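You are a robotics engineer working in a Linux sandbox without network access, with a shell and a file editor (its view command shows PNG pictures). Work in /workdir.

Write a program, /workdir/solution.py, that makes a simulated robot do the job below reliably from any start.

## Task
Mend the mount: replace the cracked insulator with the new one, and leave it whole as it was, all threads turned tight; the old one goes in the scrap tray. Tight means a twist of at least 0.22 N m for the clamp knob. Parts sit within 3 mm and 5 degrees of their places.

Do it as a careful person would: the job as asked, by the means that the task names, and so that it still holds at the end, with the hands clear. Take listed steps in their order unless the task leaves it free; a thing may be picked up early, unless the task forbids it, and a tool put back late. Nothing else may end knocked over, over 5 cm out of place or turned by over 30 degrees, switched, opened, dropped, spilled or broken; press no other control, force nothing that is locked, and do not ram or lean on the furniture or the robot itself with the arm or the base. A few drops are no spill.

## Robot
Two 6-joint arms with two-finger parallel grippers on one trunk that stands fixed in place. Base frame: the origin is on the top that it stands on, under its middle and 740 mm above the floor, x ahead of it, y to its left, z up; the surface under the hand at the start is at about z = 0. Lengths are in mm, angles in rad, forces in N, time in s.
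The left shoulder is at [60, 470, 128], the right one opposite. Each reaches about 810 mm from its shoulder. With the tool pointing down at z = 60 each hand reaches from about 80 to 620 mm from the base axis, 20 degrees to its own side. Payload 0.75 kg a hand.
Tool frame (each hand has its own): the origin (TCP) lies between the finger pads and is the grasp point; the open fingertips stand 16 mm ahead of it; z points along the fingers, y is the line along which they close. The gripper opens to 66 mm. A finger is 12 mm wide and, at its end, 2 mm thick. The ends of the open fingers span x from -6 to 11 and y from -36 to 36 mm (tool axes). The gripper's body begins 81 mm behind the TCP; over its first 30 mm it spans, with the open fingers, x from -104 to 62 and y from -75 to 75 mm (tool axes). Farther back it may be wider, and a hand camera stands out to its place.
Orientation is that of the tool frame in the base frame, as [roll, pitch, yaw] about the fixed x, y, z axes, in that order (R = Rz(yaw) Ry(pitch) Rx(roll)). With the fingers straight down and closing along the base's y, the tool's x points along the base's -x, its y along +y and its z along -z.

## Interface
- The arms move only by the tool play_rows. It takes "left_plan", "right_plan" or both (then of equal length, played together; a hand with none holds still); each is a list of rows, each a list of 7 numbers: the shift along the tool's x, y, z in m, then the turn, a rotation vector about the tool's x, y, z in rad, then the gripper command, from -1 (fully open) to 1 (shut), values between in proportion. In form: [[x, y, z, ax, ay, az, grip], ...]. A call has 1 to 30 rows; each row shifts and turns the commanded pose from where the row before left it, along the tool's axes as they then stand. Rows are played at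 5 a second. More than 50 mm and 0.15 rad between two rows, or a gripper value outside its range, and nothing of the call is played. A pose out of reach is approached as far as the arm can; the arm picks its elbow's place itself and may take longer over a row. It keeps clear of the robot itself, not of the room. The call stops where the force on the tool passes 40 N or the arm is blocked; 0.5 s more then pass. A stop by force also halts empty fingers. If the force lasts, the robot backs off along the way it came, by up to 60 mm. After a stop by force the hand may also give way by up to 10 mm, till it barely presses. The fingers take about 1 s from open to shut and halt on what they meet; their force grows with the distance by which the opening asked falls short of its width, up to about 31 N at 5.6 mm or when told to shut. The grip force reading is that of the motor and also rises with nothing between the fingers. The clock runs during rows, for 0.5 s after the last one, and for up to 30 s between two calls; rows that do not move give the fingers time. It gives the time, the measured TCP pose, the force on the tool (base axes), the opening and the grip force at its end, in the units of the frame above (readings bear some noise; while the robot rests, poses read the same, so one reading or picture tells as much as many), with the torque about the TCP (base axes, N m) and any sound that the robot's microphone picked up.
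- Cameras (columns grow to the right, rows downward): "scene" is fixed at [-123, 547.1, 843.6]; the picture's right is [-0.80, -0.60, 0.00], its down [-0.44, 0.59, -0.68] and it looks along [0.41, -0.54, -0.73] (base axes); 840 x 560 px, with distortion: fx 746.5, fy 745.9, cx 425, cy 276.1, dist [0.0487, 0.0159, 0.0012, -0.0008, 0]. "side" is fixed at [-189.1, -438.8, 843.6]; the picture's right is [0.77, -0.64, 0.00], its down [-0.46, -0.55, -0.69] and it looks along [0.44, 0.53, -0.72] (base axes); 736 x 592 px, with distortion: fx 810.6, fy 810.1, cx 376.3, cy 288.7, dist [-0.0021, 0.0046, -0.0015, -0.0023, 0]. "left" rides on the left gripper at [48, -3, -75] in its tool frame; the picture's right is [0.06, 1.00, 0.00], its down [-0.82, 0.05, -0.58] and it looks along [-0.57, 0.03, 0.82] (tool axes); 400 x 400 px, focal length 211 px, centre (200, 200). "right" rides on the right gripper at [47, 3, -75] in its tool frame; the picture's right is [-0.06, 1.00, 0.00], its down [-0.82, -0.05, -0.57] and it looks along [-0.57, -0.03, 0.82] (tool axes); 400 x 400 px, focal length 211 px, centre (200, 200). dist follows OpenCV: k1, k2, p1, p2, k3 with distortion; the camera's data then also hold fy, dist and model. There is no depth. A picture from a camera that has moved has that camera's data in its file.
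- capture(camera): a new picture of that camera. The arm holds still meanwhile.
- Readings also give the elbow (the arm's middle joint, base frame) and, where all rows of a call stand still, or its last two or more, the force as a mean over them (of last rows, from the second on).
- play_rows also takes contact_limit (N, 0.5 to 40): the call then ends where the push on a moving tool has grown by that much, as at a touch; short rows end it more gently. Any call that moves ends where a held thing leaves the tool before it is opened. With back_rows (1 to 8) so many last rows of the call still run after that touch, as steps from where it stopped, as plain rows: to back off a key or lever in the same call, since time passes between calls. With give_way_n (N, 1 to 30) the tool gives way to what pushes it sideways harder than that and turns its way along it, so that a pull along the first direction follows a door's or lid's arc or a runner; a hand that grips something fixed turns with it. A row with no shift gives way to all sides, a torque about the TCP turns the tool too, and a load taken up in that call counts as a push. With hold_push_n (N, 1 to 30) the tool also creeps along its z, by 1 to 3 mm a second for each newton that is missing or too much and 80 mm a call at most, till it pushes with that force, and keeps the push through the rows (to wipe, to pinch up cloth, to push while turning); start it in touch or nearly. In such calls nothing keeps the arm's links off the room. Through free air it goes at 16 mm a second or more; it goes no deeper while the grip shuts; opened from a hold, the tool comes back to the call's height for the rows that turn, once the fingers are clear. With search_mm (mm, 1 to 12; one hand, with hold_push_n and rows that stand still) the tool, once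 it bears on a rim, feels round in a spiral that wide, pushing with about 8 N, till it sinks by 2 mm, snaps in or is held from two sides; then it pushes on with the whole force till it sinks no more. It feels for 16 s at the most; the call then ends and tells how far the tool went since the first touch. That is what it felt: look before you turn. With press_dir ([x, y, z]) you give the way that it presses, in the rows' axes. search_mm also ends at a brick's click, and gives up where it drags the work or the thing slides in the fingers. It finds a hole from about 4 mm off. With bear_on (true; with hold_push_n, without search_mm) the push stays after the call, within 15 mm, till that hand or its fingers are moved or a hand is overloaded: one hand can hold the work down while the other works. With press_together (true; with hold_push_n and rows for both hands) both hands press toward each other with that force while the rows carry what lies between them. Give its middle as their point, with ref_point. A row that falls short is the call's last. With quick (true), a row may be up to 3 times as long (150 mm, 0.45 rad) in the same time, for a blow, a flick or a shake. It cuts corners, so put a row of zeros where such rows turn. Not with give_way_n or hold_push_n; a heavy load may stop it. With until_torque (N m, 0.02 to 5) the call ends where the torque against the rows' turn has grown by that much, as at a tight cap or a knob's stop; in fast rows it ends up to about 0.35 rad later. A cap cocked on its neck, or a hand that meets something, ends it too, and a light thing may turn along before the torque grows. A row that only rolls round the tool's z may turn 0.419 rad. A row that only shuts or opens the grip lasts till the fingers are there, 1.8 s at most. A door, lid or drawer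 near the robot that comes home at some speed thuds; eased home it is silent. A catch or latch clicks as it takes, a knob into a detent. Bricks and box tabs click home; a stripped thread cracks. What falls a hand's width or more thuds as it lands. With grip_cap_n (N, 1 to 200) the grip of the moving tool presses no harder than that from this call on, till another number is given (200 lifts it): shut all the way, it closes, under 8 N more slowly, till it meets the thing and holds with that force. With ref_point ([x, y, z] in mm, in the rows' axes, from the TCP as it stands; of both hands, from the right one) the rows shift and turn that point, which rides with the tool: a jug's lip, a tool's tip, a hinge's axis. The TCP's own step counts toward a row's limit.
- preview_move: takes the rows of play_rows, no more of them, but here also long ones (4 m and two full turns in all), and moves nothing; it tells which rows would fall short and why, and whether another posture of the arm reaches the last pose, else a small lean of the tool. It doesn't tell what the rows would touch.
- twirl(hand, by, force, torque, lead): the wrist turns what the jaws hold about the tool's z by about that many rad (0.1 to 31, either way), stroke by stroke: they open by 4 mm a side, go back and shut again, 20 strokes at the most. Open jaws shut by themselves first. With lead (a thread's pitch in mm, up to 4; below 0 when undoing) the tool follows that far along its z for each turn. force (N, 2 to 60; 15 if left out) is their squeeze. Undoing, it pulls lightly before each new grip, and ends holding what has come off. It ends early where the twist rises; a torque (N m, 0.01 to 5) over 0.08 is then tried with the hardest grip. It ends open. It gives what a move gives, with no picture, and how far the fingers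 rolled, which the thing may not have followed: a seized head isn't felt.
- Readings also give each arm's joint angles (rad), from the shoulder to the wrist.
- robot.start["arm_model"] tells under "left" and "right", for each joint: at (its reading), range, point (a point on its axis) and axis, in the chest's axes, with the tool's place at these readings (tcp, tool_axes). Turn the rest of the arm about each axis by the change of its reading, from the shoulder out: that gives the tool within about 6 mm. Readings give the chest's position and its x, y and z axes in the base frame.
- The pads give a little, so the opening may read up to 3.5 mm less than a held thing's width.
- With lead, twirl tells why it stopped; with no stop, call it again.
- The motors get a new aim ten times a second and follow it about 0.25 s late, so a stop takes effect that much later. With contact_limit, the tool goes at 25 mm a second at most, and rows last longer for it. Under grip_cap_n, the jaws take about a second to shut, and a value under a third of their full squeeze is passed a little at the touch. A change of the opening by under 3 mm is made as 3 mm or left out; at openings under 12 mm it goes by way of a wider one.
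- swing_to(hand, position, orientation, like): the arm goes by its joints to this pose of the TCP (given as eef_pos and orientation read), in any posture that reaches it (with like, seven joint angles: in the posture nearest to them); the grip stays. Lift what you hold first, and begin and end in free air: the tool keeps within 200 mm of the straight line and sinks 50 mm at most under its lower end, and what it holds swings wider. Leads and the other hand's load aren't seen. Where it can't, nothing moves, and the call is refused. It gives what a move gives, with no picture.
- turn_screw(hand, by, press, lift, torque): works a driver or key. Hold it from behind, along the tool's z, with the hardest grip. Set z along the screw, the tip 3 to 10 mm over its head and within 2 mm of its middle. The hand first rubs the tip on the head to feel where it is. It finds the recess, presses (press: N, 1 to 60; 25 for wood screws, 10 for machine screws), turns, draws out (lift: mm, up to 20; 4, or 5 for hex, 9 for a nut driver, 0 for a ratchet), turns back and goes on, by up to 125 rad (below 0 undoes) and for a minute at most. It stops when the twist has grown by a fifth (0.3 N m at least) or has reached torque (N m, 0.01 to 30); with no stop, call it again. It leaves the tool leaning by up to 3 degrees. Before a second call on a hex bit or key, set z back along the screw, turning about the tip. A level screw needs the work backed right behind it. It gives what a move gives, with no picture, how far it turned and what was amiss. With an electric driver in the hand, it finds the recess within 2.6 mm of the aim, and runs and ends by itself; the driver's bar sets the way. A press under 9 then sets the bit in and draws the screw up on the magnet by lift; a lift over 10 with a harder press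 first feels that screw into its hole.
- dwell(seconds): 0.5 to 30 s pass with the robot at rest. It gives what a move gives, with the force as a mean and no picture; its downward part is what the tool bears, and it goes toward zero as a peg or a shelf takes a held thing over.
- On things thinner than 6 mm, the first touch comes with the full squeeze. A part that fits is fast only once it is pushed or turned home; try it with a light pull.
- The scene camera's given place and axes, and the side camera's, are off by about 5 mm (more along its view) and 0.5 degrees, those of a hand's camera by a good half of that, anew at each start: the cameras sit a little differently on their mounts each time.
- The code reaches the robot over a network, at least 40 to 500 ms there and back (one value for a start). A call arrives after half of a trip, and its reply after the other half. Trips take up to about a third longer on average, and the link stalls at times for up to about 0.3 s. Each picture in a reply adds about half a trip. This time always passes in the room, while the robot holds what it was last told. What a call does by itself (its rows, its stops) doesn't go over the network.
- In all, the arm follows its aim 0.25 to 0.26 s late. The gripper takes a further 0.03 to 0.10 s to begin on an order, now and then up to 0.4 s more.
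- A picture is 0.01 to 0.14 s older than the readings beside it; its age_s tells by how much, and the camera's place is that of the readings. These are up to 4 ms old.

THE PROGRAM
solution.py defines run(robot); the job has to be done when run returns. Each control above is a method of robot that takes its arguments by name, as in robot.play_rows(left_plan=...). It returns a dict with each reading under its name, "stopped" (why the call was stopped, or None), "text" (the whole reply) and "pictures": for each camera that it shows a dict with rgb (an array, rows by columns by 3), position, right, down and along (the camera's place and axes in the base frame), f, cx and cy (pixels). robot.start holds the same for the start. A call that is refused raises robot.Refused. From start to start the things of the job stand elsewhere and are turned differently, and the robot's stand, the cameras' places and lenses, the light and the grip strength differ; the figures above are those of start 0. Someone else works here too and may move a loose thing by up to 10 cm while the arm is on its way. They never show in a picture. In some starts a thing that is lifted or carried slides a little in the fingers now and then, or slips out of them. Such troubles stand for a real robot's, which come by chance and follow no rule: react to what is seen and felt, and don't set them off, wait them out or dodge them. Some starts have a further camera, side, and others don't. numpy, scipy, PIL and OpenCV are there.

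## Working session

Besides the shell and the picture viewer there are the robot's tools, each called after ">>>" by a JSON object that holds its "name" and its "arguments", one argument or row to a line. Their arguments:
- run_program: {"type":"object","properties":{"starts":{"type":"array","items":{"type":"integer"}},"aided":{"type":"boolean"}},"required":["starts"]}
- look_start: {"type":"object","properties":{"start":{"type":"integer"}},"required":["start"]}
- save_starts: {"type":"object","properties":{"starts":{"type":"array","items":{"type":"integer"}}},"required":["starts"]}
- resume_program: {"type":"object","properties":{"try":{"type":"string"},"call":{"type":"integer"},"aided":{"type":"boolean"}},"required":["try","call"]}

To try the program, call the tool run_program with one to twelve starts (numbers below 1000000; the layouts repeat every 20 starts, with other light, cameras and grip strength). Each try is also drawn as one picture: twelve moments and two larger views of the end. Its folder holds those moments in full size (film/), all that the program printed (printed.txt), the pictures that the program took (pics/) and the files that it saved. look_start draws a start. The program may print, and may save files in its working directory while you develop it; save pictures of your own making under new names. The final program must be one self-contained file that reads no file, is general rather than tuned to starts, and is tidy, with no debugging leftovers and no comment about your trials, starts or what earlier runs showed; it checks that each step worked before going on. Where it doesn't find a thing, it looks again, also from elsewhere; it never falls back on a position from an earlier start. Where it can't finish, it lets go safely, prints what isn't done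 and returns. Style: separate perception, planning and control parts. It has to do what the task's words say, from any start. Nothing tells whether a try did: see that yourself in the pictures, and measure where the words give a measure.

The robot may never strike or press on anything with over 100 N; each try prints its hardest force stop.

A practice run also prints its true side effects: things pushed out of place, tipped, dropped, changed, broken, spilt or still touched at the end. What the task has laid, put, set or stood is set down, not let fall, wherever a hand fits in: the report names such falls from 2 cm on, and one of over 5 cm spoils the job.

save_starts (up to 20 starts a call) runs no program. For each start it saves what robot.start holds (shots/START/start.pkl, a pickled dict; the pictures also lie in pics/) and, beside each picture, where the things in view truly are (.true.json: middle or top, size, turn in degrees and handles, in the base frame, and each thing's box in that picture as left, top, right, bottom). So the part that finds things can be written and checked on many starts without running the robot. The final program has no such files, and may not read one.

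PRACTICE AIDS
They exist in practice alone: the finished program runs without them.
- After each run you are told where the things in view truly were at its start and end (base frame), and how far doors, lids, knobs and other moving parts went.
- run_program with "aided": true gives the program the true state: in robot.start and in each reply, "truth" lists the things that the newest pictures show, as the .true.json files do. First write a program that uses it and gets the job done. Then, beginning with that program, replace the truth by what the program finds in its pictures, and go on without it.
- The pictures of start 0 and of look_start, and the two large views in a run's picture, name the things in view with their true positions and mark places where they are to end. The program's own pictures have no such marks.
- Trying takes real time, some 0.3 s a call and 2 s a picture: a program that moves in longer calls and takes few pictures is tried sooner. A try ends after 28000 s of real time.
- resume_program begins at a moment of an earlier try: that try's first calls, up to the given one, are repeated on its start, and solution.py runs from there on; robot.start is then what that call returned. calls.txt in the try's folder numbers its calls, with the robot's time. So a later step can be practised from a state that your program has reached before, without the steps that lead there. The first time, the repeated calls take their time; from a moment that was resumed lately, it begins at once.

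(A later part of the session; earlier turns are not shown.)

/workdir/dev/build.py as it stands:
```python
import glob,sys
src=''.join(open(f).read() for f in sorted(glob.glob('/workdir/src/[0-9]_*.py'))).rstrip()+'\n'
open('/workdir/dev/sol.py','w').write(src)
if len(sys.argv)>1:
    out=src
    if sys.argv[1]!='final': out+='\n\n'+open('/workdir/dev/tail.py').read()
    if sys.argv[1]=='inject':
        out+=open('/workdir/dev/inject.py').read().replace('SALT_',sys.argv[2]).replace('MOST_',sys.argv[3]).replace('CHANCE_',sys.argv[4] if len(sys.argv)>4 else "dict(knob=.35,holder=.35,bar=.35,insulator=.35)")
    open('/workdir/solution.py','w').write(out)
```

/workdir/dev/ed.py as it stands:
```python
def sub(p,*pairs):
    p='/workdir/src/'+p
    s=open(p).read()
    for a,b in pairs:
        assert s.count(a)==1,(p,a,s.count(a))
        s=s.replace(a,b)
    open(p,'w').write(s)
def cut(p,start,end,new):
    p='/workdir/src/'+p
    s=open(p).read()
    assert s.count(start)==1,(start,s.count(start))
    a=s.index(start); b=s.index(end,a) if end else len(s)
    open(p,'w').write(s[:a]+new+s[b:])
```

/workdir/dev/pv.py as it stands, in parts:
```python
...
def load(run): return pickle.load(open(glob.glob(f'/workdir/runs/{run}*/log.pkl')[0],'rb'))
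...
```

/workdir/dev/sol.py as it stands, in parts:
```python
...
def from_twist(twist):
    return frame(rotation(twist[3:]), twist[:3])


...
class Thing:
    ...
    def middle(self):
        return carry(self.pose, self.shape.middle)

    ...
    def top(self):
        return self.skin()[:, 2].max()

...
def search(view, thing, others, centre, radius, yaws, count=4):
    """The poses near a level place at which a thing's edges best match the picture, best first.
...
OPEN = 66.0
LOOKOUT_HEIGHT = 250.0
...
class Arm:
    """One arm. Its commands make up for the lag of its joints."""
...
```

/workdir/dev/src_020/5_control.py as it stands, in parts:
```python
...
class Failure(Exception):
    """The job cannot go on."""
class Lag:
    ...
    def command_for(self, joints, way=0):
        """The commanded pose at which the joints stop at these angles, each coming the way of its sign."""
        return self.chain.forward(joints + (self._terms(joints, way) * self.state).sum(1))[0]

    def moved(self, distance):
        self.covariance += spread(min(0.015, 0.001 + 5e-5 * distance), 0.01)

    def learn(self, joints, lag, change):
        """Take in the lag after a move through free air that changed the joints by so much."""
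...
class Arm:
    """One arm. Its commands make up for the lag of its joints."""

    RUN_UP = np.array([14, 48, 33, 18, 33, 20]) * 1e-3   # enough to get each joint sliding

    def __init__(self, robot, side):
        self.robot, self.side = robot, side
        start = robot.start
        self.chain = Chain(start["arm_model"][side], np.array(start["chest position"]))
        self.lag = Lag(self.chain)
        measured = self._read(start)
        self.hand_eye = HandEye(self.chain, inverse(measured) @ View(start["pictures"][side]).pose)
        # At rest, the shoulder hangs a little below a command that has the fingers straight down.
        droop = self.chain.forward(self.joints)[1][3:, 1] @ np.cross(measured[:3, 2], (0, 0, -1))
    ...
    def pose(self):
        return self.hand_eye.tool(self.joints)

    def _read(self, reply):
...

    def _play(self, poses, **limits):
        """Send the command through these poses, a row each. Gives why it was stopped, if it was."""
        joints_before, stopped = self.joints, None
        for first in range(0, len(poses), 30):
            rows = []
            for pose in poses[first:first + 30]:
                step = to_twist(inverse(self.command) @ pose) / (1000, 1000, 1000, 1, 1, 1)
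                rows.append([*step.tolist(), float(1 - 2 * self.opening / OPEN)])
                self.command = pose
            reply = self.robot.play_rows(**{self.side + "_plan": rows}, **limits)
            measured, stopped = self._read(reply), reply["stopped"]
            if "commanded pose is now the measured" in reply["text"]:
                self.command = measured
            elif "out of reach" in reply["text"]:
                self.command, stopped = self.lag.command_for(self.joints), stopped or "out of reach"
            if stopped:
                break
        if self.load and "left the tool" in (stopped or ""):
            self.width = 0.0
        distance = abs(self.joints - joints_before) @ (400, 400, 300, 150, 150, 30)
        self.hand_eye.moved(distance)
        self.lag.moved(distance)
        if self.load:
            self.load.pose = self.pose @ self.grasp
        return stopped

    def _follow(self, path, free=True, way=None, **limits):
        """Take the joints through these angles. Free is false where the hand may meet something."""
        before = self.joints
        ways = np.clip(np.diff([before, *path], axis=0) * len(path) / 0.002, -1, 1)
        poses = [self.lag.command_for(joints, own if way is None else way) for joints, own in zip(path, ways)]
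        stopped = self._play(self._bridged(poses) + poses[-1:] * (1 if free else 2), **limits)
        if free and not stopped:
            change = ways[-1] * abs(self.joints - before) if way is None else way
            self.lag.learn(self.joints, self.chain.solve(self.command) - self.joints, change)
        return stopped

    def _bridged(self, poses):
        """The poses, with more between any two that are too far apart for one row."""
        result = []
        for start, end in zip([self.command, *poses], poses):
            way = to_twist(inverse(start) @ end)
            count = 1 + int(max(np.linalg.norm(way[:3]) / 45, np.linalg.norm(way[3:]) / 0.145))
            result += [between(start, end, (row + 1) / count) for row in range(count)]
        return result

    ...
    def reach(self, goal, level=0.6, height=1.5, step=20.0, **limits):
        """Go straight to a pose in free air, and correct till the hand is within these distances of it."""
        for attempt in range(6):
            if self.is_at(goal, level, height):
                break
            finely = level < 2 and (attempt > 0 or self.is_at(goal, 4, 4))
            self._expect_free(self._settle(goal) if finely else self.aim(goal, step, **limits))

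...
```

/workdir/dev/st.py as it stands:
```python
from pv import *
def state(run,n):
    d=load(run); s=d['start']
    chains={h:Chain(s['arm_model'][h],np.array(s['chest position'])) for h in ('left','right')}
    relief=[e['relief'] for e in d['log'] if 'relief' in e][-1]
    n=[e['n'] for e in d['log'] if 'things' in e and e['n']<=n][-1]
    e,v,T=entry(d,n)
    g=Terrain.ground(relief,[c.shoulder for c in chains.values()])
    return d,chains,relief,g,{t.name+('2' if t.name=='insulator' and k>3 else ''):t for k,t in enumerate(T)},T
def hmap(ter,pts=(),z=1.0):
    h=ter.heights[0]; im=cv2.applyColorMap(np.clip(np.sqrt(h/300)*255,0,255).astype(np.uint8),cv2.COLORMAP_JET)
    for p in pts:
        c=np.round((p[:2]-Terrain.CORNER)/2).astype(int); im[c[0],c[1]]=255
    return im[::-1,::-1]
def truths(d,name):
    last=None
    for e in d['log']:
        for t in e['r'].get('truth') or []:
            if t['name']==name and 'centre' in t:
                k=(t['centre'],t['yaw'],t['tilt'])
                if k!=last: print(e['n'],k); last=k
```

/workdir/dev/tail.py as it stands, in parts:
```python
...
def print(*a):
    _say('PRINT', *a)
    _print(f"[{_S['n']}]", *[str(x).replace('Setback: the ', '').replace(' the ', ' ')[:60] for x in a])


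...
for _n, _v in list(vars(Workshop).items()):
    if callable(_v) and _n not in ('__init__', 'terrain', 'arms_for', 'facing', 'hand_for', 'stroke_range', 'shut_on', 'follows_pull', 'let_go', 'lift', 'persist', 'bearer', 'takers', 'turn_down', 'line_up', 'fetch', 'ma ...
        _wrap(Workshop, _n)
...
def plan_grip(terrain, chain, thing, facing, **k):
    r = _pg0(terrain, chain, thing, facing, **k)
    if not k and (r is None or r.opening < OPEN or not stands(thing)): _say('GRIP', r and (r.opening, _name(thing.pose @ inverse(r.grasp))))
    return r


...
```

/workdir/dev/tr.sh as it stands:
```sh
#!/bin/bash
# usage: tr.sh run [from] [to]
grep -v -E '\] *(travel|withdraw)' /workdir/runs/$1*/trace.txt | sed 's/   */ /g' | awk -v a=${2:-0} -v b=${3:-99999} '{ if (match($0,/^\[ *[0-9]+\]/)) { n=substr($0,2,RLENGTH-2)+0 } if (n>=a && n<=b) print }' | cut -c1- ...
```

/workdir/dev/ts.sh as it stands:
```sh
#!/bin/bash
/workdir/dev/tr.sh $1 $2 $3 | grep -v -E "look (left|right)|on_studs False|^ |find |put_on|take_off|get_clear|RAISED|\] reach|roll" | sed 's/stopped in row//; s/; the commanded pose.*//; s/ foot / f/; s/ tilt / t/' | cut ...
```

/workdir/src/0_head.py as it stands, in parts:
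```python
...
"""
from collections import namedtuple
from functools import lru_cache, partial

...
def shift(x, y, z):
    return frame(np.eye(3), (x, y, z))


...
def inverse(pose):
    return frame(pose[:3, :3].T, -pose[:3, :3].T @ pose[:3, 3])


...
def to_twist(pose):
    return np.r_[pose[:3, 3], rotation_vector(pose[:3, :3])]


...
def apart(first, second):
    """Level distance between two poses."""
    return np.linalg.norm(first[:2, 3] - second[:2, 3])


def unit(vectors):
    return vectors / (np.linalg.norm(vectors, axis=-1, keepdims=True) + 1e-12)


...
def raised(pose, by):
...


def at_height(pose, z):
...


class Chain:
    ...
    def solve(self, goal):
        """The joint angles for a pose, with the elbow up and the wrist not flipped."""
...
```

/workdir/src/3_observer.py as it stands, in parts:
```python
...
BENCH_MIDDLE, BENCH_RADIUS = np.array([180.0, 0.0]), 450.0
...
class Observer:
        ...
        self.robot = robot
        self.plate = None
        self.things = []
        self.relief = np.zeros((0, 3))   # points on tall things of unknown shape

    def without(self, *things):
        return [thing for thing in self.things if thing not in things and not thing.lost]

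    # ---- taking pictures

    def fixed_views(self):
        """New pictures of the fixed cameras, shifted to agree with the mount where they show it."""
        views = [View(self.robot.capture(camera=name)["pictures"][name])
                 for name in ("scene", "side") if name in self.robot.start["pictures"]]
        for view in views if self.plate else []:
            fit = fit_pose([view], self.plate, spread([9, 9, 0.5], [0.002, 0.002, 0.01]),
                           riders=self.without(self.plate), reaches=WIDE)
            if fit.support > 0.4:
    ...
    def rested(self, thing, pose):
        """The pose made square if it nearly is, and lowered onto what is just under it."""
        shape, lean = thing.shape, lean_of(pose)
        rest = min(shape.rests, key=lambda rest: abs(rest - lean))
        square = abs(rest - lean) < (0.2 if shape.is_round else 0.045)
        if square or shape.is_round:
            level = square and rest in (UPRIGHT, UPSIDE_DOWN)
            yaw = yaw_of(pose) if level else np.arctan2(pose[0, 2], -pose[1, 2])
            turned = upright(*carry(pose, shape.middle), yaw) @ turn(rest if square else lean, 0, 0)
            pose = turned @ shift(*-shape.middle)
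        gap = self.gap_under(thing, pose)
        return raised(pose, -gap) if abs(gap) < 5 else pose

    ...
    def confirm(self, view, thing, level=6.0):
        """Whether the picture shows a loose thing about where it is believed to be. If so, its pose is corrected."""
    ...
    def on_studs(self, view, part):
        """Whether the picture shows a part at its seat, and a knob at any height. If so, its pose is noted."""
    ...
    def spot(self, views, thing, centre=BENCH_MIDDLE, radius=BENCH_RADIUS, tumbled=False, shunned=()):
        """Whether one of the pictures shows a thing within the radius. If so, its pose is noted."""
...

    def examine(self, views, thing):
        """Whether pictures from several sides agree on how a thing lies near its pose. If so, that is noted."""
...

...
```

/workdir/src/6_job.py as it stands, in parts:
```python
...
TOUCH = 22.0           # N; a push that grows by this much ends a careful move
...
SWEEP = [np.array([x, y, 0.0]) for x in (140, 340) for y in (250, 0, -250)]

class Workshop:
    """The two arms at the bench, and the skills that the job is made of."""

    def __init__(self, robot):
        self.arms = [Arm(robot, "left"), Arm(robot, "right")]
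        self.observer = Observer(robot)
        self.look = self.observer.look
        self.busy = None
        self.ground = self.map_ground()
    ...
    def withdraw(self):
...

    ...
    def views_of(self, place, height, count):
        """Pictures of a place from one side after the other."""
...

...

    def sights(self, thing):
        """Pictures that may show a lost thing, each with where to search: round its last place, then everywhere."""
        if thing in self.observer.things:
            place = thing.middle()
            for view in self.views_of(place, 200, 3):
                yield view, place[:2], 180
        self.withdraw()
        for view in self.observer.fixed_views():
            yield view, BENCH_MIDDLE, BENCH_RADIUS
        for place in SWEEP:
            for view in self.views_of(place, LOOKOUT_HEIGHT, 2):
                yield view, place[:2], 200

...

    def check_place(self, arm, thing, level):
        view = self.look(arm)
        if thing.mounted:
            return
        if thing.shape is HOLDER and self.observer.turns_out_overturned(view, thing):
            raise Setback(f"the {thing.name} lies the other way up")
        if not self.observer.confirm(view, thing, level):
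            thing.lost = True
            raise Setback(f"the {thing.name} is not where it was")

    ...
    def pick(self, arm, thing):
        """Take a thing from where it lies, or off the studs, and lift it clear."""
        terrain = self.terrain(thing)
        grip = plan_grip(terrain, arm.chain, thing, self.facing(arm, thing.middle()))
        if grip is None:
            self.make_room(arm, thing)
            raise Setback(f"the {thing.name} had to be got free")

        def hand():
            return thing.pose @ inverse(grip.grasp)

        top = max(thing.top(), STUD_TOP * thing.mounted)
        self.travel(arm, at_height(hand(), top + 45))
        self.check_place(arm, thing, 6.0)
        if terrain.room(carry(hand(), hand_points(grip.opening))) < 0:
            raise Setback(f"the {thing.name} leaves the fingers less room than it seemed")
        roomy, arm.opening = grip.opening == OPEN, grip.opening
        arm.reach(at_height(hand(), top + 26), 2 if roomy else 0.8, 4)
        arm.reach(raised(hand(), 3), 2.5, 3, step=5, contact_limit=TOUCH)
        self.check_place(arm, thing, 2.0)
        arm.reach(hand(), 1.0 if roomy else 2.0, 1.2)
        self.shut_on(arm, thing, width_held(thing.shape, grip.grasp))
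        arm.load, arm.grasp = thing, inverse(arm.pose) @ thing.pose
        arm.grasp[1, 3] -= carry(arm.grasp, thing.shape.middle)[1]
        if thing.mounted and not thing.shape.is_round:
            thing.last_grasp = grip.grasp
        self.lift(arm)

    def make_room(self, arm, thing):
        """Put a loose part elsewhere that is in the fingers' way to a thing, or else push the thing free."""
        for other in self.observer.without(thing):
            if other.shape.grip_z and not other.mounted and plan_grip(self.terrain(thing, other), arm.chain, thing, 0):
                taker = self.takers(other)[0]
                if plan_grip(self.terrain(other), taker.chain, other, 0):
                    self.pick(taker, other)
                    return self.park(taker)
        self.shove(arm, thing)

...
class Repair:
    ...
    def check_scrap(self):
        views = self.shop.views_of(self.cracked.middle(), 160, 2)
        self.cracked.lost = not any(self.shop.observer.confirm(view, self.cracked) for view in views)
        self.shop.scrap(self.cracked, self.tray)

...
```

```bash
cd /workdir/dev && grep -E "^\[(1[89][0-9]|11[0-9]|14[0-9]|15[0-2])\] +look" ../runs/022_start22/trace.txt | cut -c1-100 | tr -s ' ' | tail -12;  python pv.py z=1.05 022_start22 118 152 187 189 191 193 2>&1 | tail -1; python - <<'E'
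from st import *
d=load('022_start22')
print([ (e['n'],e['kind']) for e in d['log'] if e['n']>180])
truths(d,'copper feed bar')
E
```

```text
[116] look left (145.7 255.3 160.9 yaw -68 lean 179.6) mount 0.98/95 d 1.2 -1.5 -0.6 | 0.2 -0.2
[118] look left (86.0 89.6 155.7 yaw 31 lean 178.9) mount 0.99/67 d 0.4 1.1 -0.3 | -0.1 0.0 0.1
[141] look left (124.0 161.8 81.5 yaw -29 lean 149.6) mount 0.95/112 d 1.7 -0.6 0.1 | -0.3 0.
[143] look left (140.5 158.4 80.6 yaw -27 lean 165.6) mount 0.98/108 d 0.1 0.1 -0.4 | -0.0 0.1 
[148] look left (102.5 297.2 201.8 yaw -76 lean 179.6) mount 0.97/76 d 0.2 -1.8 0.5 | -0.1 -0.1
[150] look left (116.4 267.0 159.7 yaw -75 lean 179.8) mount 0.98/64 d 0.4 -0.2 0.3 | 0.0 -0.0 
[152] look left (45.9 107.1 155.8 yaw 26 lean 179.1) mount 0.96/65 d -0.1 1.0 -0.4 | -0.1 0.1 0
[182] look left (279.9 95.2 116.7 yaw -91 lean 179.6) mount 1.00/113 d -0.2 0.0 0.2 | -0.2 -0.1
[187] look left (169.1 287.1 201.4 yaw -59 lean 179.4) mount 0.94/146 d 0.2 -1.0 0.3 | 0.1 -0.1
[189] look left (136.9 75.2 196.5 yaw 41 lean 178.9) mount 0.98/143 d -0.3 0.7 -0.5 | -0.1 0.2 
[191] look left (100.8 167.3 162.4 yaw -82 lean 179.5) mount 1.00/70 d 0.1 -1.5 0.2 | -0.2 -0.0
[193] look left (87.1 45.0 155.6 yaw 18 lean 179.5) mount 0.99/160 d 0.1 1.0 -0.7 | 0.0 0.3 0.0
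[(181, 'play_rows'), (182, 'capture'), (183, 'play_rows'), (184, 'play_rows'), (185, 'play_rows'), (186, 'play_rows'), (187, 'capture'), (188, 'play_rows'), (189, 'capture'), (190, 'play_rows'), (191, 'capture'), (192, 'play_rows'), (193, 'capture'), (194, 'play_rows'), (195, 'play_rows'), (196, 'play_rows')]
1 ([280.0, 100.0, 64.0], -90.0, 0)
181 ([279.0, 101.0, 104.0], -90.0, 1)
```

View /workdir/v/m.png

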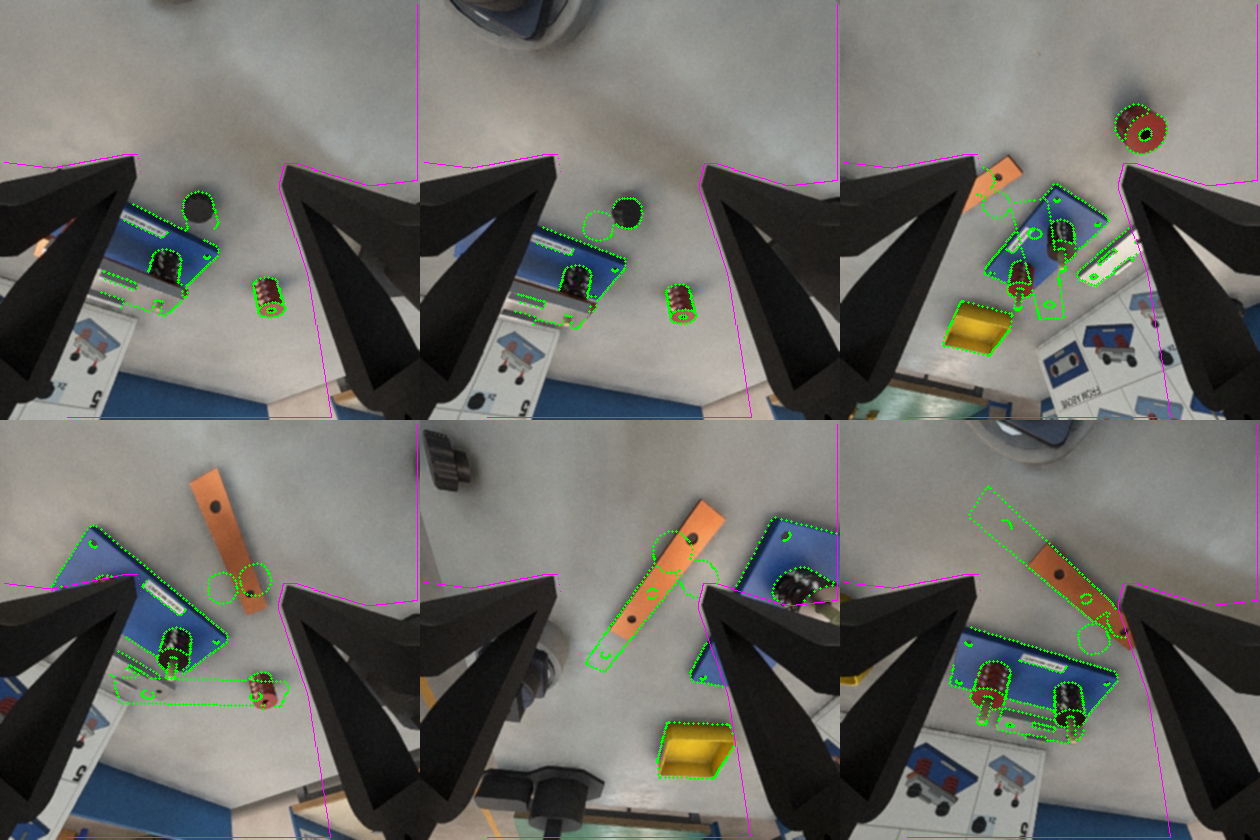

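```bash
cd /workdir && for r in runs/0*; do f=$r/trace.txt; [ -f $f ] || f=$r/printed.txt; [ -f $f ] || continue; n=$(wc -l < $r/calls.txt); s=$(grep -E "left the tool" $f | grep '!!' | sed -E 's/^\[ *([0-9]+)\].*/\1/' | while read k; do grep -E "^\[ *$k\].*(slipped)" $f | head -1 | sed -E 's/^\[ *([0-9]+)\].*the ([a-z ]+) slipped.*/\1:\2/'; done | tr '\n' ','); d=$(grep -E "DROP" $f | sed -E 's/^\[ *([0-9]+)\].*/\1/' | tr '\n' ','); echo "$(basename $r) n=$n $s ${d:+drops@$d}"; done | awk 'NF>2' | cut -c1-170; ls runs | wc -l
```

```text
019_start19 n=868 240:new insulator,560:new insulator, 
019_start8 n=522 229:new insulator, 
020_start0 n=742  drops@63,171,337,
020_start10 n=430  drops@52,196,356,
020_start14 n=526  drops@217,
020_start19 n=503  drops@111,207,469,
020_start3 n=226  drops@56,139,
020_start6 n=87  drops@61,
021_start1 n=553 113:holder,127:holder,349:holder,391:feed bar, 
022_start20 n=515 302:feed bar, drops@62,205,320,
022_start21 n=485  drops@122,205,295,
022_start22 n=196  drops@108,182,
022_start23 n=113  drops@64,
022_start24 n=550  drops@67,176,257,
022_start25 n=502  drops@217,
022_start26 n=452  drops@139,
022_start27 n=549  drops@129,290,369,
65
```

```bash
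cd /workdir && grep -l -E "slipped|left the tool" runs/01*/printed.txt runs/00*/printed.txt runs/01*/trace.txt 2>/dev/null | while read f; do echo "$f: $(grep -o -E "the [a-z ]+ slipped" $f | uniq -c | tr -s ' \n' ' ')"; done; for r in runs/0*; do echo -n "$(basename $r | sed 's/start//'):$(wc -l < $r/calls.txt) "; done
```

```text
runs/016_start2/printed.txt: 
runs/017_start1/printed.txt: 
runs/017_start4/printed.txt: 
runs/017_start5/printed.txt: 
runs/017_start7/printed.txt: 
runs/017_start9/printed.txt: 
runs/018_start12/printed.txt: 
runs/018_start8/printed.txt: 
runs/019_start19/printed.txt:  2 the new insulator slipped 
runs/019_start8/printed.txt:  1 the new insulator slipped 
runs/017_start1/trace.txt: 
runs/017_start4/trace.txt: 
runs/017_start5/trace.txt: 
runs/017_start7/trace.txt: 
runs/017_start8/trace.txt: 
runs/017_start9/trace.txt: 
runs/018_start12/trace.txt: 
runs/018_start8/trace.txt: 
runs/019_start19/trace.txt:  4 the new insulator slipped 
runs/019_start8/trace.txt:  2 the new insulator slipped 
002_6:40 003_6:107 004_6:47 006_6:18 007_6:85 008_12:72 008_2:72 008_6:72 009_6:245 010_6:19 011_6:81 012_10:101 012_6:100 013_6:134 014_6:448 015_6:443 016_0:10 016_1:241 016_2:332 016_3:8 016_4:245 016_5:267 017_0:436 017_1:62 017_3:401 017_4:56 017_5:125 017_7:513 017_8:66 017_9:72 018_10:259 018_11:433 018_12:410 018_13:421 018_14:460 018_15:416 018_16:73 018_17:408 018_18:209 018_19:192 018_8:215 018_9:610 019_10:288 019_16:480 019_18:462 019_19:868 019_2:452 019_8:522 020_0:742 020_10:430 020_14:526 020_19:503 020_3:226 020_6:87 021_1:553 021_2:360 021_4:321 022_20:515 022_21:485 022_22:196 022_23:113 022_24:550 022_25:502 022_26:452 022_27:549 
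```

```bash
cd /workdir && for f in runs/016_start2/printed.txt runs/017_start{1,4,5,7,8,9}/trace.txt runs/018_start{12,8}/trace.txt; do echo "== $f"; grep -h -E "slipped|left the tool" $f | tr -s ' ' | cut -c1-150 | head -3; done; grep -h -E "^\[ *(1(0[89]|1[0-9]|2[0-9]))\]" runs/021_start1/trace.txt | tr -s ' ' | cut -c1-170 | head -50
```

```text
== runs/016_start2/printed.txt
[286] !! stopped in row 6 (left hand): the held thing left the tool; the commanded pose is now the measured one | None | []
[286] RAISED Setback the left hand was stopped: stopped in row 6 (left hand): the held thing left the tool; the commanded pose is now the measured one
Setback: the left hand was stopped: stopped in row 6 (left hand): the held thing left the tool; the commanded pose is now the measured one.
== runs/017_start1/trace.txt
[ 47] !! stopped in row 3 (left hand): the held thing left the tool; the commanded pose is now the measured one | None | []
[ 47] RAISED Setback the left hand was stopped: stopped in row 3 (left hand): the held thing left the tool; the commanded pose is now the measured one
[ 47] PRINT Setback: the left hand was stopped: stopped in row 3 (left hand): the held thing left the tool; the commanded pose is now the measured one
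== runs/017_start4/trace.txt
[ 41] !! stopped in row 1 (left hand): the held thing left the tool; the commanded pose is now the measured one | None | []
[ 41] RAISED Setback the left hand was stopped: stopped in row 1 (left hand): the held thing left the tool; the commanded pose is now the measured one
[ 41] PRINT Setback: the left hand was stopped: stopped in row 1 (left hand): the held thing left the tool; the commanded pose is now the measured one
== runs/017_start5/trace.txt
[110] !! stopped in row 2 (left hand): the held thing left the tool; the commanded pose is now the measured one | None | []
[110] RAISED Setback the left hand was stopped: stopped in row 2 (left hand): the held thing left the tool; the commanded pose is now the measured one
[110] PRINT Setback: the left hand was stopped: stopped in row 2 (left hand): the held thing left the tool; the commanded pose is now the measured one
== runs/017_start7/trace.txt
[499] !! stopped in row 4 (left hand): the held thing left the tool; the commanded pose is now the measured one | None | []
[499] RAISED Setback the left hand was stopped: stopped in row 4 (left hand): the held thing left the tool; the commanded pose is now the measured one
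[499] PRINT Setback: the left hand was stopped: stopped in row 4 (left hand): the held thing left the tool; the commanded pose is now the measured one
== runs/017_start8/trace.txt
[ 51] !! stopped in row 2 (right hand): the held thing left the tool; the commanded pose is now the measured one | None | ['stops so far: 1, the harde
== runs/017_start9/trace.txt
[ 57] !! stopped in row 3 (right hand): the held thing left the tool; the commanded pose is now the measured one | None | []
[ 57] RAISED Setback the right hand was stopped: stopped in row 3 (right hand): the held thing left the tool; the commanded pose is now the measured o
[ 57] PRINT Setback: the right hand was stopped: stopped in row 3 (right hand): the held thing left the tool; the commanded pose is now the measured o
== runs/018_start12/trace.txt
[147] !! stopped in row 8 (left hand): the held thing left the tool; the commanded pose is now the measured one | None | ['heard: thud']
[147] RAISED Setback the left hand was stopped: stopped in row 8 (left hand): the held thing left the tool; the commanded pose is now the measured one
[147] PRINT Setback: the left hand was stopped: stopped in row 8 (left hand): the held thing left the tool; the commanded pose is now the measured one
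== runs/018_start8/trace.txt
[142] !! stopped in row 6 (left hand): the held thing left the tool; the commanded pose is now the measured one | None | []
[142] RAISED Setback the left hand was stopped: stopped in row 6 (left hand): the held thing left the tool; the commanded pose is now the measured one
[142] PRINT Setback: the left hand was stopped: stopped in row 6 (left hand): the held thing left the tool; the commanded pose is now the measured one
[109] look left (295.4 104.5 88.4 yaw -90 lean 179.7) mount 1.00/184 d 0.2 -0.4 -0.1 | 0.0 -0.1 -0.0
[113] !! stopped in row 7 (left hand): the held thing left the tool; the commanded pose is now the measured one | None | []
[113] RAISED Setback the holder slipped out of the fingers
[113] PRINT Setback: the holder slipped out of the fingers.
[113] get_clear
[116] take_off holder
[116] find holder
[116] travel left (218.5 221.3 200.0 yaw -58 lean 180.0) 10 10
[118] look left (218.6 223.0 202.1 yaw -58 lean 179.0) mount 0.93/142 d 0.5 -0.0 -0.5 | 0.1 -0.1 0.0
[118] on_studs True holder 0.85/107 d -0.3 0.1 -0.2 | -0.1 0.2 -0.0 (295.1 103.6 68.0 yaw -0 lean 0.0) TRUE 294.1 104.6 foot 68.0 tilt 0 yaw -90.0
[118] pick left holder
[118] travel left (295.1 103.6 135.5 yaw -90 lean 180.0)
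[121] look left (295.0 103.0 134.9 yaw -90 lean 179.6) mount 0.99/174 d 0.2 0.6 0.2 | -0.3 -0.1 0.0
[124] look left (295.3 104.0 91.0 yaw -90 lean 179.6) mount 0.99/185 d 0.3 -0.4 -0.3 | 0.1 -0.1 -0.1
[127] !! stopped in row 7 (left hand): the held thing left the tool; the commanded pose is now the measured one | None | []
[127] RAISED Setback the holder slipped out of the fingers
[127] PRINT Setback: the holder slipped out of the fingers.
[127] get_clear
```

```bash
cd /workdir && grep -H "EXAMINE" runs/02*/trace.txt | sed -E 's/runs\/0//; s/_start/_/; s/\/trace.txt://; s/ +/ /g; s/EXAMINE //; s/\([-0-9. ]+ yaw/(yaw/' | cut -c1-150
```

```text
20_0[ 73] right knob True (yaw -136 lean 90.0) middle [70.9 62.9 17.5] TRUE 72.0 63.6 foot -7.0 tilt 90 yaw -136.0
20_0[180] holder True (yaw -151 lean 171.0) middle [247.1 182.9 16.3] TRUE 246.0 184.1 foot 0.0 tilt 10 yaw -61.0
20_0[347] holder True (yaw -118 lean 177.4) middle [261.5 331.9 12.0] TRUE 271.3 262.4 foot 24.0 tilt 90 yaw 150.0
20_10[ 63] right knob True (yaw 180 lean 0.0) middle [351.9 104.4 12.0] TRUE 352.2 104.9 foot 0.0 tilt 0 yaw 120.0
20_10[183] cracked insulator True (yaw -180 lean 0.0) middle [124.9 21.8 22.5] TRUE 126.5 22.9 foot 0.0 tilt 0 yaw -1.0
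20_10[205] cracked insulator True (yaw 180 lean 0.0) middle [129.9 -53.0 26.5] TRUE 131.9 -52.1 foot 4.0 tilt 0 yaw 1.0
20_10[369] left knob True (yaw 180 lean 0.0) middle [282.5 249.4 12.0] TRUE 282.6 248.6 foot 0.0 tilt 0 yaw -163.0
20_14[226] new insulator False (yaw 14 lean 90.0) middle [218.8 12.7 63.8] TRUE 226.8 -15.3 foot 15.0 tilt 0 yaw -90.0
20_14[232] new insulator True (yaw -87 lean 90.0) middle [138.6 107.4 20.5] TRUE 139.9 107.0 foot -4.0 tilt 90 yaw -87.0
20_19[122] left knob True (yaw -180 lean 0.0) middle [132.8 183.2 12.0] TRUE 132.6 184.0 foot 0.0 tilt 0 yaw 175.0
20_19[216] cracked insulator True (yaw -47 lean 90.0) middle [109.1 -120.8 20.5] TRUE 108.3 -119.9 foot -7.0 tilt 90 yaw -46.0
20_19[336] feed bar True (yaw -60 lean 12.3) middle [8.8 254.2 2.8] TRUE 8.1 253.9 foot 0.0 tilt 0 yaw -149.0
20_19[352] feed bar True (yaw -60 lean 10.3) middle [29.5 266.5 8.3] TRUE 29.2 264.7 foot 0.0 tilt 0 yaw -150.0
20_19[374] feed bar True (yaw -60 lean 11.8) middle [50.3 279.1 8.0] TRUE 50.3 277.6 foot 0.0 tilt 0 yaw -149.0
20_19[397] feed bar True (yaw -59 lean 3.2) middle [71.2 290.8 6.0] TRUE 71.4 288.4 foot 0.0 tilt 0 yaw -148.0
20_19[478] holder False (yaw -86 lean 90.0) middle [231.4 94.6 75.0] TRUE 213.4 163.4 foot -6.0 tilt 173 yaw -21.0
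20_19[484] holder False (yaw 85 lean 94.3) middle [75.9 182.9 75.6] TRUE 213.4 163.4 foot -6.0 tilt 173 yaw -21.0
20_19[495] holder False (yaw 43 lean 90.0) middle [42.3 -21.4 75.0] TRUE 213.4 163.4 foot -6.0 tilt 173 yaw -21.0
20_19[500] holder True (yaw -112 lean 172.4) middle [213.9 163.0 18.9] TRUE 213.4 163.4 foot -6.0 tilt 173 yaw -21.0
20_3[ 66] right knob True (yaw -0 lean 0.0) middle [141.5 143.8 12.0] TRUE 142.8 143.6 foot 0.0 tilt 0 yaw -128.0
20_3[150] feed bar True (yaw 24 lean 0.0) middle [338.9 228.5 4.0] TRUE 338.1 228.0 foot 0.0 tilt 180 yaw -66.0
20_6[ 72] right knob False (yaw -169 lean 90.0) middle [268.0 20.8 111.0] TRUE 274.3 48.9 foot 82.0 tilt 0 yaw -90.0
20_6[ 84] right knob True (yaw 28 lean 54.4) middle [-48.2 -126.1 15.4] TRUE -47.8 -126.8 foot -11.0 tilt 50 yaw 150.0
21_1[304] feed bar True (yaw -179 lean 0.0) middle [400.4 160.0 4.0] TRUE 400.3 159.1 foot 0.0 tilt 0 yaw 91.0
21_1[358] holder True (yaw -0 lean 0.0) middle [52.4 218.6 11.0] TRUE 51.5 218.6 foot 0.0 tilt 0 yaw -90.0
21_1[399] feed bar True (yaw 21 lean 0.0) middle [398.2 337.1 4.0] TRUE 397.0 336.1 foot 0.0 tilt 0 yaw -69.0
21_1[435] feed bar True (yaw 60 lean 0.0) middle [348.0 351.3 4.0] TRUE 347.1 350.4 foot 0.0 tilt 0 yaw -30.0
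21_1[448] feed bar True (yaw 60 lean 0.0) middle [347.8 351.1 4.0] TRUE 347.1 350.4 foot 0.0 tilt 0 yaw -30.0
21_1[461] feed bar True (yaw 60 lean 2.6) middle [347.9 351.2 5.0] TRUE 347.1 350.4 foot 0.0 tilt 0 yaw -30.0
21_1[493] feed bar True (yaw 60 lean 0.0) middle [350.0 352.3 4.0] TRUE 349.1 351.3 foot 0.0 tilt 0 yaw -30.0
21_1[506] feed bar True (yaw 60 lean 0.0) middle [349.9 352.2 4.0] TRUE 349.1 351.3 foot 0.0 tilt 0 yaw -30.0
21_1[520] feed bar True (yaw 60 lean 0.0) middle [349.9 352.2 4.0] TRUE 349.1 351.3 foot 0.0 tilt 0 yaw -30.0
21_1[533] feed bar True (yaw 60 lean 0.0) middle [350.0 352.3 4.0] TRUE 349.1 351.3 foot 0.0 tilt 0 yaw -30.0
21_1[546] feed bar True (yaw 60 lean 0.0) middle [350.0 352.2 4.0] TRUE 349.1 351.3 foot 0.0 tilt 0 yaw -30.0
22_20[ 71] right knob True (yaw 0 lean 0.0) middle [212.8 4.5 94.0] TRUE 212.7 4.3 foot 82.0 tilt 0 yaw -70.0
22_20[214] cracked insulator True (yaw 0 lean 0.0) middle [425.8 -163.6 23.5] TRUE 427.1 -162.8 foot 4.0 tilt 180 yaw 45.0
22_20[239] scrap tray True (yaw -39 lean 0.0) middle [366.6 -179.2 17.5] TRUE 366.3 -178.6 foot 0.0 tilt 0 yaw -130.0
22_20[291] feed bar True (yaw 0 lean 0.0) middle [-1.2 249.9 4.0] TRUE 0.3 251.4 foot 0.0 tilt 0 yaw -91.0
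22_20[311] feed bar True (yaw -1 lean 0.0) middle [9.3 224.9 4.0] TRUE 10.7 225.5 foot 0.0 tilt 0 yaw -92.0
22_20[330] feed bar True (yaw -5 lean 0.0) middle [154.2 57.0 4.0] TRUE 11.6 227.5 foot 24.0 tilt 0 yaw -92.0
22_21[132] holder True (yaw -13 lean 0.0) middle [372.9 140.8 11.0] TRUE 372.6 140.3 foot 0.0 tilt 0 yaw -102.0
22_21[214] new insulator True (yaw 54 lean 90.0) middle [319.2 276.9 20.5] TRUE 318.7 275.1 foot -3.0 tilt 90 yaw -125.0
22_21[304] holder True (yaw -6 lean 0.0) middle [478.0 120.3 11.0] TRUE 472.3 121.7 foot 0.0 tilt 0 yaw -91.0
22_22[118] left knob True (yaw -61 lean 147.0) middle [169.4 131.2 34.3] TRUE 181.4 137.5 foot 0.0 tilt 0 yaw -134.0
22_22[152] left knob True (yaw 0 lean 0.0) middle [143.4 158.0 12.0] TRUE 147.7 156.0 foot -11.0 tilt 51 yaw 173.0
22_22[193] feed bar True (yaw -21 lean 17.5) middle [141.8 119.9 5.5] TRUE 279.7 95.0 foot 99.0 tilt 1 yaw -90.0
22_23[ 76] right knob False (yaw -0 lean 0.0) middle [217.7 190.3 102.4] TRUE 230.1 200.0 foot 82.0 tilt 0 yaw -90.0
22_24[ 77] right knob True (yaw -180 lean 180.0) middle [98.4 93.4 12.0] TRUE 100.0 94.1 foot 0.0 tilt 180 yaw -149.0
22_24[186] left knob True (yaw 4 lean 90.0) middle [133.1 291.9 17.5] TRUE 134.2 291.1 foot -7.0 tilt 90 yaw -177.0
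22_24[267] feed bar True (yaw -21 lean 6.0) middle [79.7 197.4 5.6] TRUE 80.1 198.1 foot 0.0 tilt 0 yaw -112.0
22_25[226] new insulator False (yaw 25 lean 76.6) middle [220.7 125.9 61.1] TRUE 232.2 98.7 foot 15.0 tilt 0 yaw -90.0
22_25[237] new insulator True (yaw 105 lean 90.0) middle [113.3 17.3 20.5] TRUE 114.9 18.1 foot -9.0 tilt 90 yaw -75.0
22_26[150] holder True (yaw -0 lean 0.0) middle [181.0 120.6 11.0] TRUE 182.3 119.7 foot 0.0 tilt 0 yaw -90.0
22_27[139] holder True (yaw 23 lean 0.0) middle [355.3 179.4 11.0] TRUE 355.0 179.0 foot 0.0 tilt 0 yaw -67.0
22_27[302] right knob True (yaw -180 lean 180.0) middle [244.3 -127.0 12.0] TRUE 237.7 -8.2 foot 117.0 tilt 2 yaw -62.0
22_27[379] right knob True (yaw -93 lean 90.0) middle [231.0 -183.7 17.5] TRUE 231.4 -182.2 foot -7.0 tilt 90 yaw -92.0
```

```bash
cd /workdir/dev && python - <<'E'
from ed import *
sub('0_head.py',('from collections import namedtuple\n','import re\nfrom collections import namedtuple\n'))
sub('3_observer.py',
('''        square = abs(rest - lean) < (0.2 if shape.is_round else 0.045)
''','''        square = abs(rest - lean) < 0.2 and (shape.is_round or abs(abs(pose[2, 1]) - np.sin(rest)) < 0.045)
'''))
cut('5_control.py','    def _play(self','    def _bridged','''    def _play(self, poses, **limits):
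        """Send the command through these poses, a row each. Gives why it was stopped, if it was."""
        joints_before, stopped = self.joints, None
        for first in range(0, len(poses), 30):
            stops = [self.command, *poses[first:first + 30]]
            steps = [to_twist(inverse(a) @ b) / (1000, 1000, 1000, 1, 1, 1) for a, b in zip(stops, stops[1:])]
            rows = [[*step.tolist(), float(1 - 2 * self.opening / OPEN)] for step in steps]
            reply = self.robot.play_rows(**{self.side + "_plan": rows}, **limits)
            self.command = self._command_after(reply["text"], stops, self._read(reply))
            stopped = reply["stopped"] or ("out of reach" if "out of reach" in reply["text"] else None)
            if stopped:
                break
        if self.load and "left the tool" in (stopped or ""):
            self.width = 0.0
        distance = abs(self.joints - joints_before) @ (400, 400, 300, 150, 150, 30)
        self.hand_eye.moved(distance)
        self.lag.moved(distance)
        if self.load:
            self.load.pose = self.pose @ self.grasp
        return stopped

    def _command_after(self, text, stops, measured):
        """The commanded pose that the robot goes on from, after rows that were to take it through these stops."""
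        if "commanded pose is now the measured" in text:
            return measured
        if "lies on the row's line" in text:
            row = int(re.search(r"stopped in row (\\d+)", text)[1])
            start, end = stops[row - 1:row + 1]
            way = unit((end - start)[:3, 3])
            return shift(*way * (way @ (measured - end)[:3, 3])) @ end
        return self.lag.command_for(self.joints) if "out of reach" in text else stops[-1]

    def _follow(self, path, free=True, way=None, **limits):
        """Take the joints through these angles. Free is false where the hand may meet something."""
        before = self.joints
        ways = np.clip(np.diff([before, *path], axis=0) * len(path) / 0.002, -1, 1)
        poses = [self.lag.command_for(joints, own if way is None else way) for joints, own in zip(path, ways)]
        stopped = self._play(self._bridged(poses) + poses[-1:] * (1 if free else 2), **limits)
        if free and not stopped:
            if self.force[2] > self.BEARING_FORCE:
                return "it bears on something"
            change = ways[-1] * abs(self.joints - before) if way is None else way
            self.lag.learn(self.joints, self.chain.solve(self.command) - self.joints, change)
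        return stopped

''')
sub('5_control.py',('''   # enough to get each joint sliding
''','''   # enough to get each joint sliding
    BEARING_FORCE = 26.0                                 # N upward; more than the joints' friction feigns
'''))
cut('6_job.py','    def sights(self','    def check_place(','''    def sights(self, thing, everywhere):
        """Pictures that may show a lost thing, each with where to search: round its last place, then everywhere."""
        if thing in self.observer.things:
            place = thing.middle()
            for view in self.views_of(place, 200, 3):
                yield view, place[:2], 180
        if everywhere:
            self.withdraw()
            for view in self.observer.fixed_views():
                yield view, BENCH_MIDDLE, BENCH_RADIUS
            for place in SWEEP:
                for view in self.views_of(place, LOOKOUT_HEIGHT, 2):
                    yield view, place[:2], 200

    def locate(self, thing, everywhere=True):
        """Whether a search finds a thing, on the studs or from two sides wherever it lies."""
        observer, last_seen, decoys = self.observer, thing.pose, []
        for view, centre, radius in self.sights(thing, everywhere):
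            if thing.seat is not None and observer.on_studs(view, thing):
                return True
            for _ in range(2):
                if not observer.spot([view], thing, centre, radius, tumbled=True, shunned=decoys):
                    break
                views = list(self.views_of(thing.middle(), max(160, thing.top() + 90), 2))
                if views and observer.examine(views, thing):
                    return True
                decoys.append(thing.middle()[:2])
                thing.pose, thing.lost = last_seen, True
        return False

    def is_in_place(self, thing):
        """Whether a loose thing is seen where it is believed to be. If not, it counts as lost."""
        thing.lost = not any(self.observer.confirm(view, thing) for view in self.views_of(thing.middle(), 160, 2))
        return not thing.lost

    def find(self, thing):
        """Search for a thing, and for those beside it that it may have knocked away."""
        beside = [other for other in self.observer.loose_parts() if other is not thing and apart(other.pose, thing.pose) < 220]
        knocked = [other for other in beside if not self.is_in_place(other)]
        if not self.locate(thing):
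            raise Failure(f"the {thing.name} was not found within reach")
        for other in knocked:
            self.locate(other, everywhere=False)

''')
sub('3_observer.py',('''    # ---- taking pictures
''','''    def loose_parts(self):
        return [thing for thing in self.without() if thing.shape.grip_z and not thing.mounted]

    # ---- taking pictures
'''))
sub('6_job.py',
('''        for other in self.observer.without(thing):
            if other.shape.grip_z and not other.mounted and plan_grip(''','''        for other in self.observer.loose_parts():
            if other is not thing and plan_grip('''),
('''        arm.reach(at_height(hand(), top + 26), 2 if roomy else 0.8, 4)
        arm.reach(raised(hand(), 3), 2.5, 3, step=5, contact_limit=TOUCH)
        self.check_place(arm, thing, 2.0)
        arm.reach(hand(), 1.0 if roomy else 2.0, 1.2)
''','''        with lost_on_setback(thing):
            arm.reach(at_height(hand(), top + 26), 2 if roomy else 0.8, 4, step=5, contact_limit=TOUCH)
            arm.reach(raised(hand(), 3), 2.5, 3, step=5, contact_limit=TOUCH)
            self.check_place(arm, thing, 2.0)
            arm.reach(hand(), 1.0 if roomy else 2.0, 1.2)
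'''),
('''class Workshop:''','''@contextmanager
def lost_on_setback(thing):
    """For moves that may displace a thing if they go wrong."""
    try:
        yield
    except Setback:
        thing.lost = True
        raise


class Workshop:'''),
('''        views = self.shop.views_of(self.cracked.middle(), 160, 2)
        self.cracked.lost = not any(self.shop.observer.confirm(view, self.cracked) for view in views)
''','''        self.shop.is_in_place(self.cracked)
'''),
)
sub('0_head.py',('from functools import','from contextlib import contextmanager\nfrom functools import'))
s=open('tail.py').read()
s=s.replace("'stand_up', 'righter')","'stand_up', 'righter', 'is_in_place')")
open('tail.py','w').write(s)
E
grep -h "out of reach" /workdir/runs/02*/trace.txt | grep '!!' | tr -s ' ' | cut -c1-330 | head -5; grep -h '!!' /workdir/runs/0*/trace.txt | sed -E 's/^\[ *[0-9]+\] *//; s/[0-9]+(\.[0-9]+)?/N/g; s/(left|right) hand/X/' | sort | uniq -c | sort -rn | cut -c1-330
```

```text
     44 !! stopped in row N (X): the torque grew by the amount asked; the commanded pose is now the measured one | None | []
     40 !! stopped in row N (X): the force on the tool passed its limit at N N (the readings are from after the stop); the commanded pose is now the measured one | None | ['stops so far: N, the hardest at N N']
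     18 !! stopped in row N (X): the force on the tool changed by as much as was asked; the commanded pose now lies on the row's line, as far along as the tool got | None | []
     15 !! stopped in row N (X): the held thing left the tool; the commanded pose is now the measured one | None | []
      1 !! stopped in row N (X): the held thing left the tool; the commanded pose is now the measured one | None | ['stops so far: N, the hardest at N N']
      1 !! stopped in row N (X): the held thing left the tool; the commanded pose is now the measured one | None | ['heard: thud']
      1 !! None | None | []
```

```bash
cd /workdir/dev && python build.py && python - <<'E'
from pv import *
import re
def replay(run,side,lo,hi):
    d=load(run); cmd=None
    class R: start=d['start']
    arm=Arm(R,side)
    for e in d['log']:
        if e['kind']!='play_rows' or side+'_plan' not in e['kw']: continue
        stops=[arm.command]
        for r in e['kw'][side+'_plan']: stops.append(stops[-1]@from_twist(np.array(r[:6])*(1e3,1e3,1e3,1,1,1)))
        m=arm._read(e['r']); arm.command=arm._command_after(e['r']['text'],stops,m)
        if lo<=e['n']<=hi: print(e['n'],((arm.command-m)[:3,3]).round(1),m[:3,3].round(),'S' if e['r']['stopped'] else '', 'reach' if 'reach' in e['r']['text'] else '',end=' | ')
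    print('\n')
replay('022_start24','left',258,300)
replay('022_start24','left',440,470)
replay('021_start1','left',280,300)
d=load('021_start1'); print([e['r']['text'].split('\n')[-3:] for e in d['log'] if e['n']==288])
E
./ts.sh 021_start1 275 293 200
```

```text
258 [-3.7 -2.3  4.9] [ 34. 211. 124.]   | 259 [-3.3 -4.2  3.5] [ 35. 211. 124.]   | 260 [-3.5 -4.8  8.7] [ 36. 211. 142.]   | 261 [-3.3 -3.3  2.4] [ 36. 210. 142.]   | 262 [-1.3  0.5  1. ] [ 37. 300. 201.]   | 264 [ 0.4 -1.2 -2.5] [ 58. 294. 160.]   | 266 [-4.  -7.   1.8] [-44. 157. 158.]   | 268 [-3.2 -0.  -3. ] [ 72. 182.  57.]   | 269 [-3.3 -0.7  5.1] [ 67. 184.  57.]   | 271 [-6.8  3.2 -8.4] [ 69. 183.  42.]   | 272 [-10.7   5.9 -11.1] [ 70. 182.  42.]   | 273 [-12.2   8.  -13. ] [ 69. 183.  42.]   | 274 [-12.9   9.  -14.4] [ 69. 183.  41.]   | 275 [-13.    9.8 -15.9] [ 68. 184.  41.]   | 276 [-13.2  10.3 -17.2] [ 67. 184.  41.]   | 277 [ -6.8   3.2 -13. ] [ 60. 192.  20.] S  | 278 [-8.   1.2 -8.3] [ 58. 195.  20.]   | 279 [-5.7 -2.3 -4.5] [ 54. 197. 142.]   | 280 [ -5.3   0.7 -15.8] [ 58. 196. 140.]   | 281 [ -6.3  -0.8 -10.8] [ 58. 196. 140.]   | 282 [ -5.8   4.2 -16.1] [ 66. 188.  54.]   | 283 [ -6.9  -0.  -12.6] [ 65. 185.  55.]   | 285 [-12.   12.  -21.2] [ 62. 183.  42.]   | 286 [ -8.9   8.1 -15.6] [ 54. 193.  32.]   | 287 [-7.6 -2.4 -4. ] [ 55. 190.  35.]   | 288 [ -7.5   6.2 -16.6] [ 56. 191.  21.]   | 289 [ -7.8   1.1 -13.2] [ 55. 190.  20.]   | 291 [ -7.3   6.3 -17.3] [ 53. 190.  19.]   | 292 [ -8.1   5.5 -15.7] [ 55. 190.  17.]   | 293 [ -7.1   6.1 -16.3] [ 53. 189.  18.]   | 294 [ -7.1   0.5 -10.1] [ 53. 190.  18.]   | 295 [-7.1 -3.4 -2.1] [ 53. 190.  56.]   | 297 [-5.8  2.7 -6.8] [ 33. 209.  88.]   | 298 [-4.6  1.5 -8.1] [ 35. 210.  87.]   | 300 [ -4.9   5.4 -14.8] [ 35. 210.  32.]   | 

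441 [ -7.    0.7 -21.2] [224. 138.  86.]   | 442 [ -5.6  -2.4 -10.2] [224. 138.  86.]   | 443 [ -5.6  -2.2 -10.2] [224. 138.  86.]   | 444 [-4.8 -5.  -3.9] [225. 138. 139.]   | 446 [-7.9  0.6 -7.9] [ 87. 136.  99.]   | 447 [ -8.4   3.5 -18.9] [ 87. 136.  69.]   | 448 [-6.4 -1.4 -5.2] [ 83. 135.  70.]   | 449 [ -5.9   2.1 -17.7] [ 85. 135.  71.]   | 451 [ -7.3  -1.9 -19.4] [ 92. 127.  53.]   | 452 [-12.1   6.5   0.7] [ 97. 124.  54.] S  | 453 [-7.2 -1.5 11.7] [ 99. 126.  78.]   | 454 [-5.7 -3.   9.8] [101. 124. 176.]   | 455 [-7.   2.5 -5.2] [100. 129. 142.]   | 456 [-6.5  0.8  3.7] [100. 129. 142.]   | 457 [-10.3   8.   -5.1] [ 94. 132.  73.]   | 458 [-10.5   2.5  -1.6] [ 92. 127.  69.]   | 460 [-10.1   9.8  -5.3] [ 96. 124.  50.]   | 461 [-11.2   4.2  -2. ] [ 95. 123.  50.]   | 462 [-10.5  10.5  -4. ] [ 94. 126.  25.]   | 463 [-10.2   6.5  -0.9] [ 95. 123.  24.]   | 465 [-10.8  11.3  -4.2] [ 93. 122.  24.]   | 466 [-10.1   6.    4. ] [ 93. 122.  24.]   | 467 [-9.8  0.5 10.6] [ 93. 120.  49.]   | 469 [-10.2   0.6  10. ] [ 93. 118.  62.]   | 470 [-5.4 -0.  -5.7] [224.  70. 131.]   | 

280 [ 1.2  2.9 11.3] [393. 102.  28.]   | 281 [ 0.  -1.3 15.5] [392. 104.  25.]   | 282 [-1.1 -0.7 13.1] [393. 103.  31.]   | 283 [-1.6 -0.3  9.3] [393. 102.  36.]   | 284 [-0.9  1.1  7.5] [393. 101.  35.]   | 285 [1.3 1.1 0. ] [392. 102.  35.] S  | 286 [ 2.4 -1.3 21.2] [389. 104.  43.]   | 287 [ 1.1 -0.6 14.5] [388. 105.  57.]   | 288 [0. 0. 0.] [384. 109.  75.]  reach | 289 [ 0.1  0.  -0.4] [383. 109.  76.]   | 290 [ 0.6 -1.2 -0.7] [383. 110.  76.]   | 291 [-0.3 -0.3 -4.6] [396. 166.  88.]   | 292 [-1.7 -3.  -5.2] [386. 168.  76.]   | 294 [ -0.9  -1.2 -13.2] [386. 167.  76.]   | 295 [ 2.7 -3.6 -1.1] [383. 171. 140.]   | 296 [  1.8  -3.6 -12.7] [383. 171. 141.]   | 297 [-0.6 -1.8 -7.6] [282.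 261. 204.]   | 299 [  1.2  -6.5 -20. ] [311.  53. 196.]   | 

[["left joints allow a turn about the tool's z of: [5.585, -0.524]", 'chest position: [0.1, 0.1, 128.1]', 'chest axes: [[1.0, 0.0, 0.0], [0.0, 1.0, 0.0], [0.0, 0.0, 1.0]]']]
[275] PRINT feed bar 55 lean 8.3 8.3 False
[275] park left
[278] set_down left (422.0 148.0 0.0 yaw 180 lean 0.0)
[285] !!  3 (left hand): the force on the tool changed by as much as was asked
[285] press (421.9 83.3 16.9 yaw 90 lean 142.2) e -17.4 15.4 14.3 | -1.8 0.3 1.0 F -8 14 -3 w 29.8
[288] !! None | None | []
[288] PRINT Setback: the left hand was stopped (out of reach).
[290] GRIP None
[290] pick left feed bar
[293] confirm False bar 0.34/63 d 1.7 2.9 -1.2 | -0.2 -0.0 0.5 (400.5 164.6 19.2 yaw -179 lean 1.8) TRUE 400.3 159.1 f0.0 t0 yaw 91.0
[293] PRINT Setback: the feed bar is not where it was.
```

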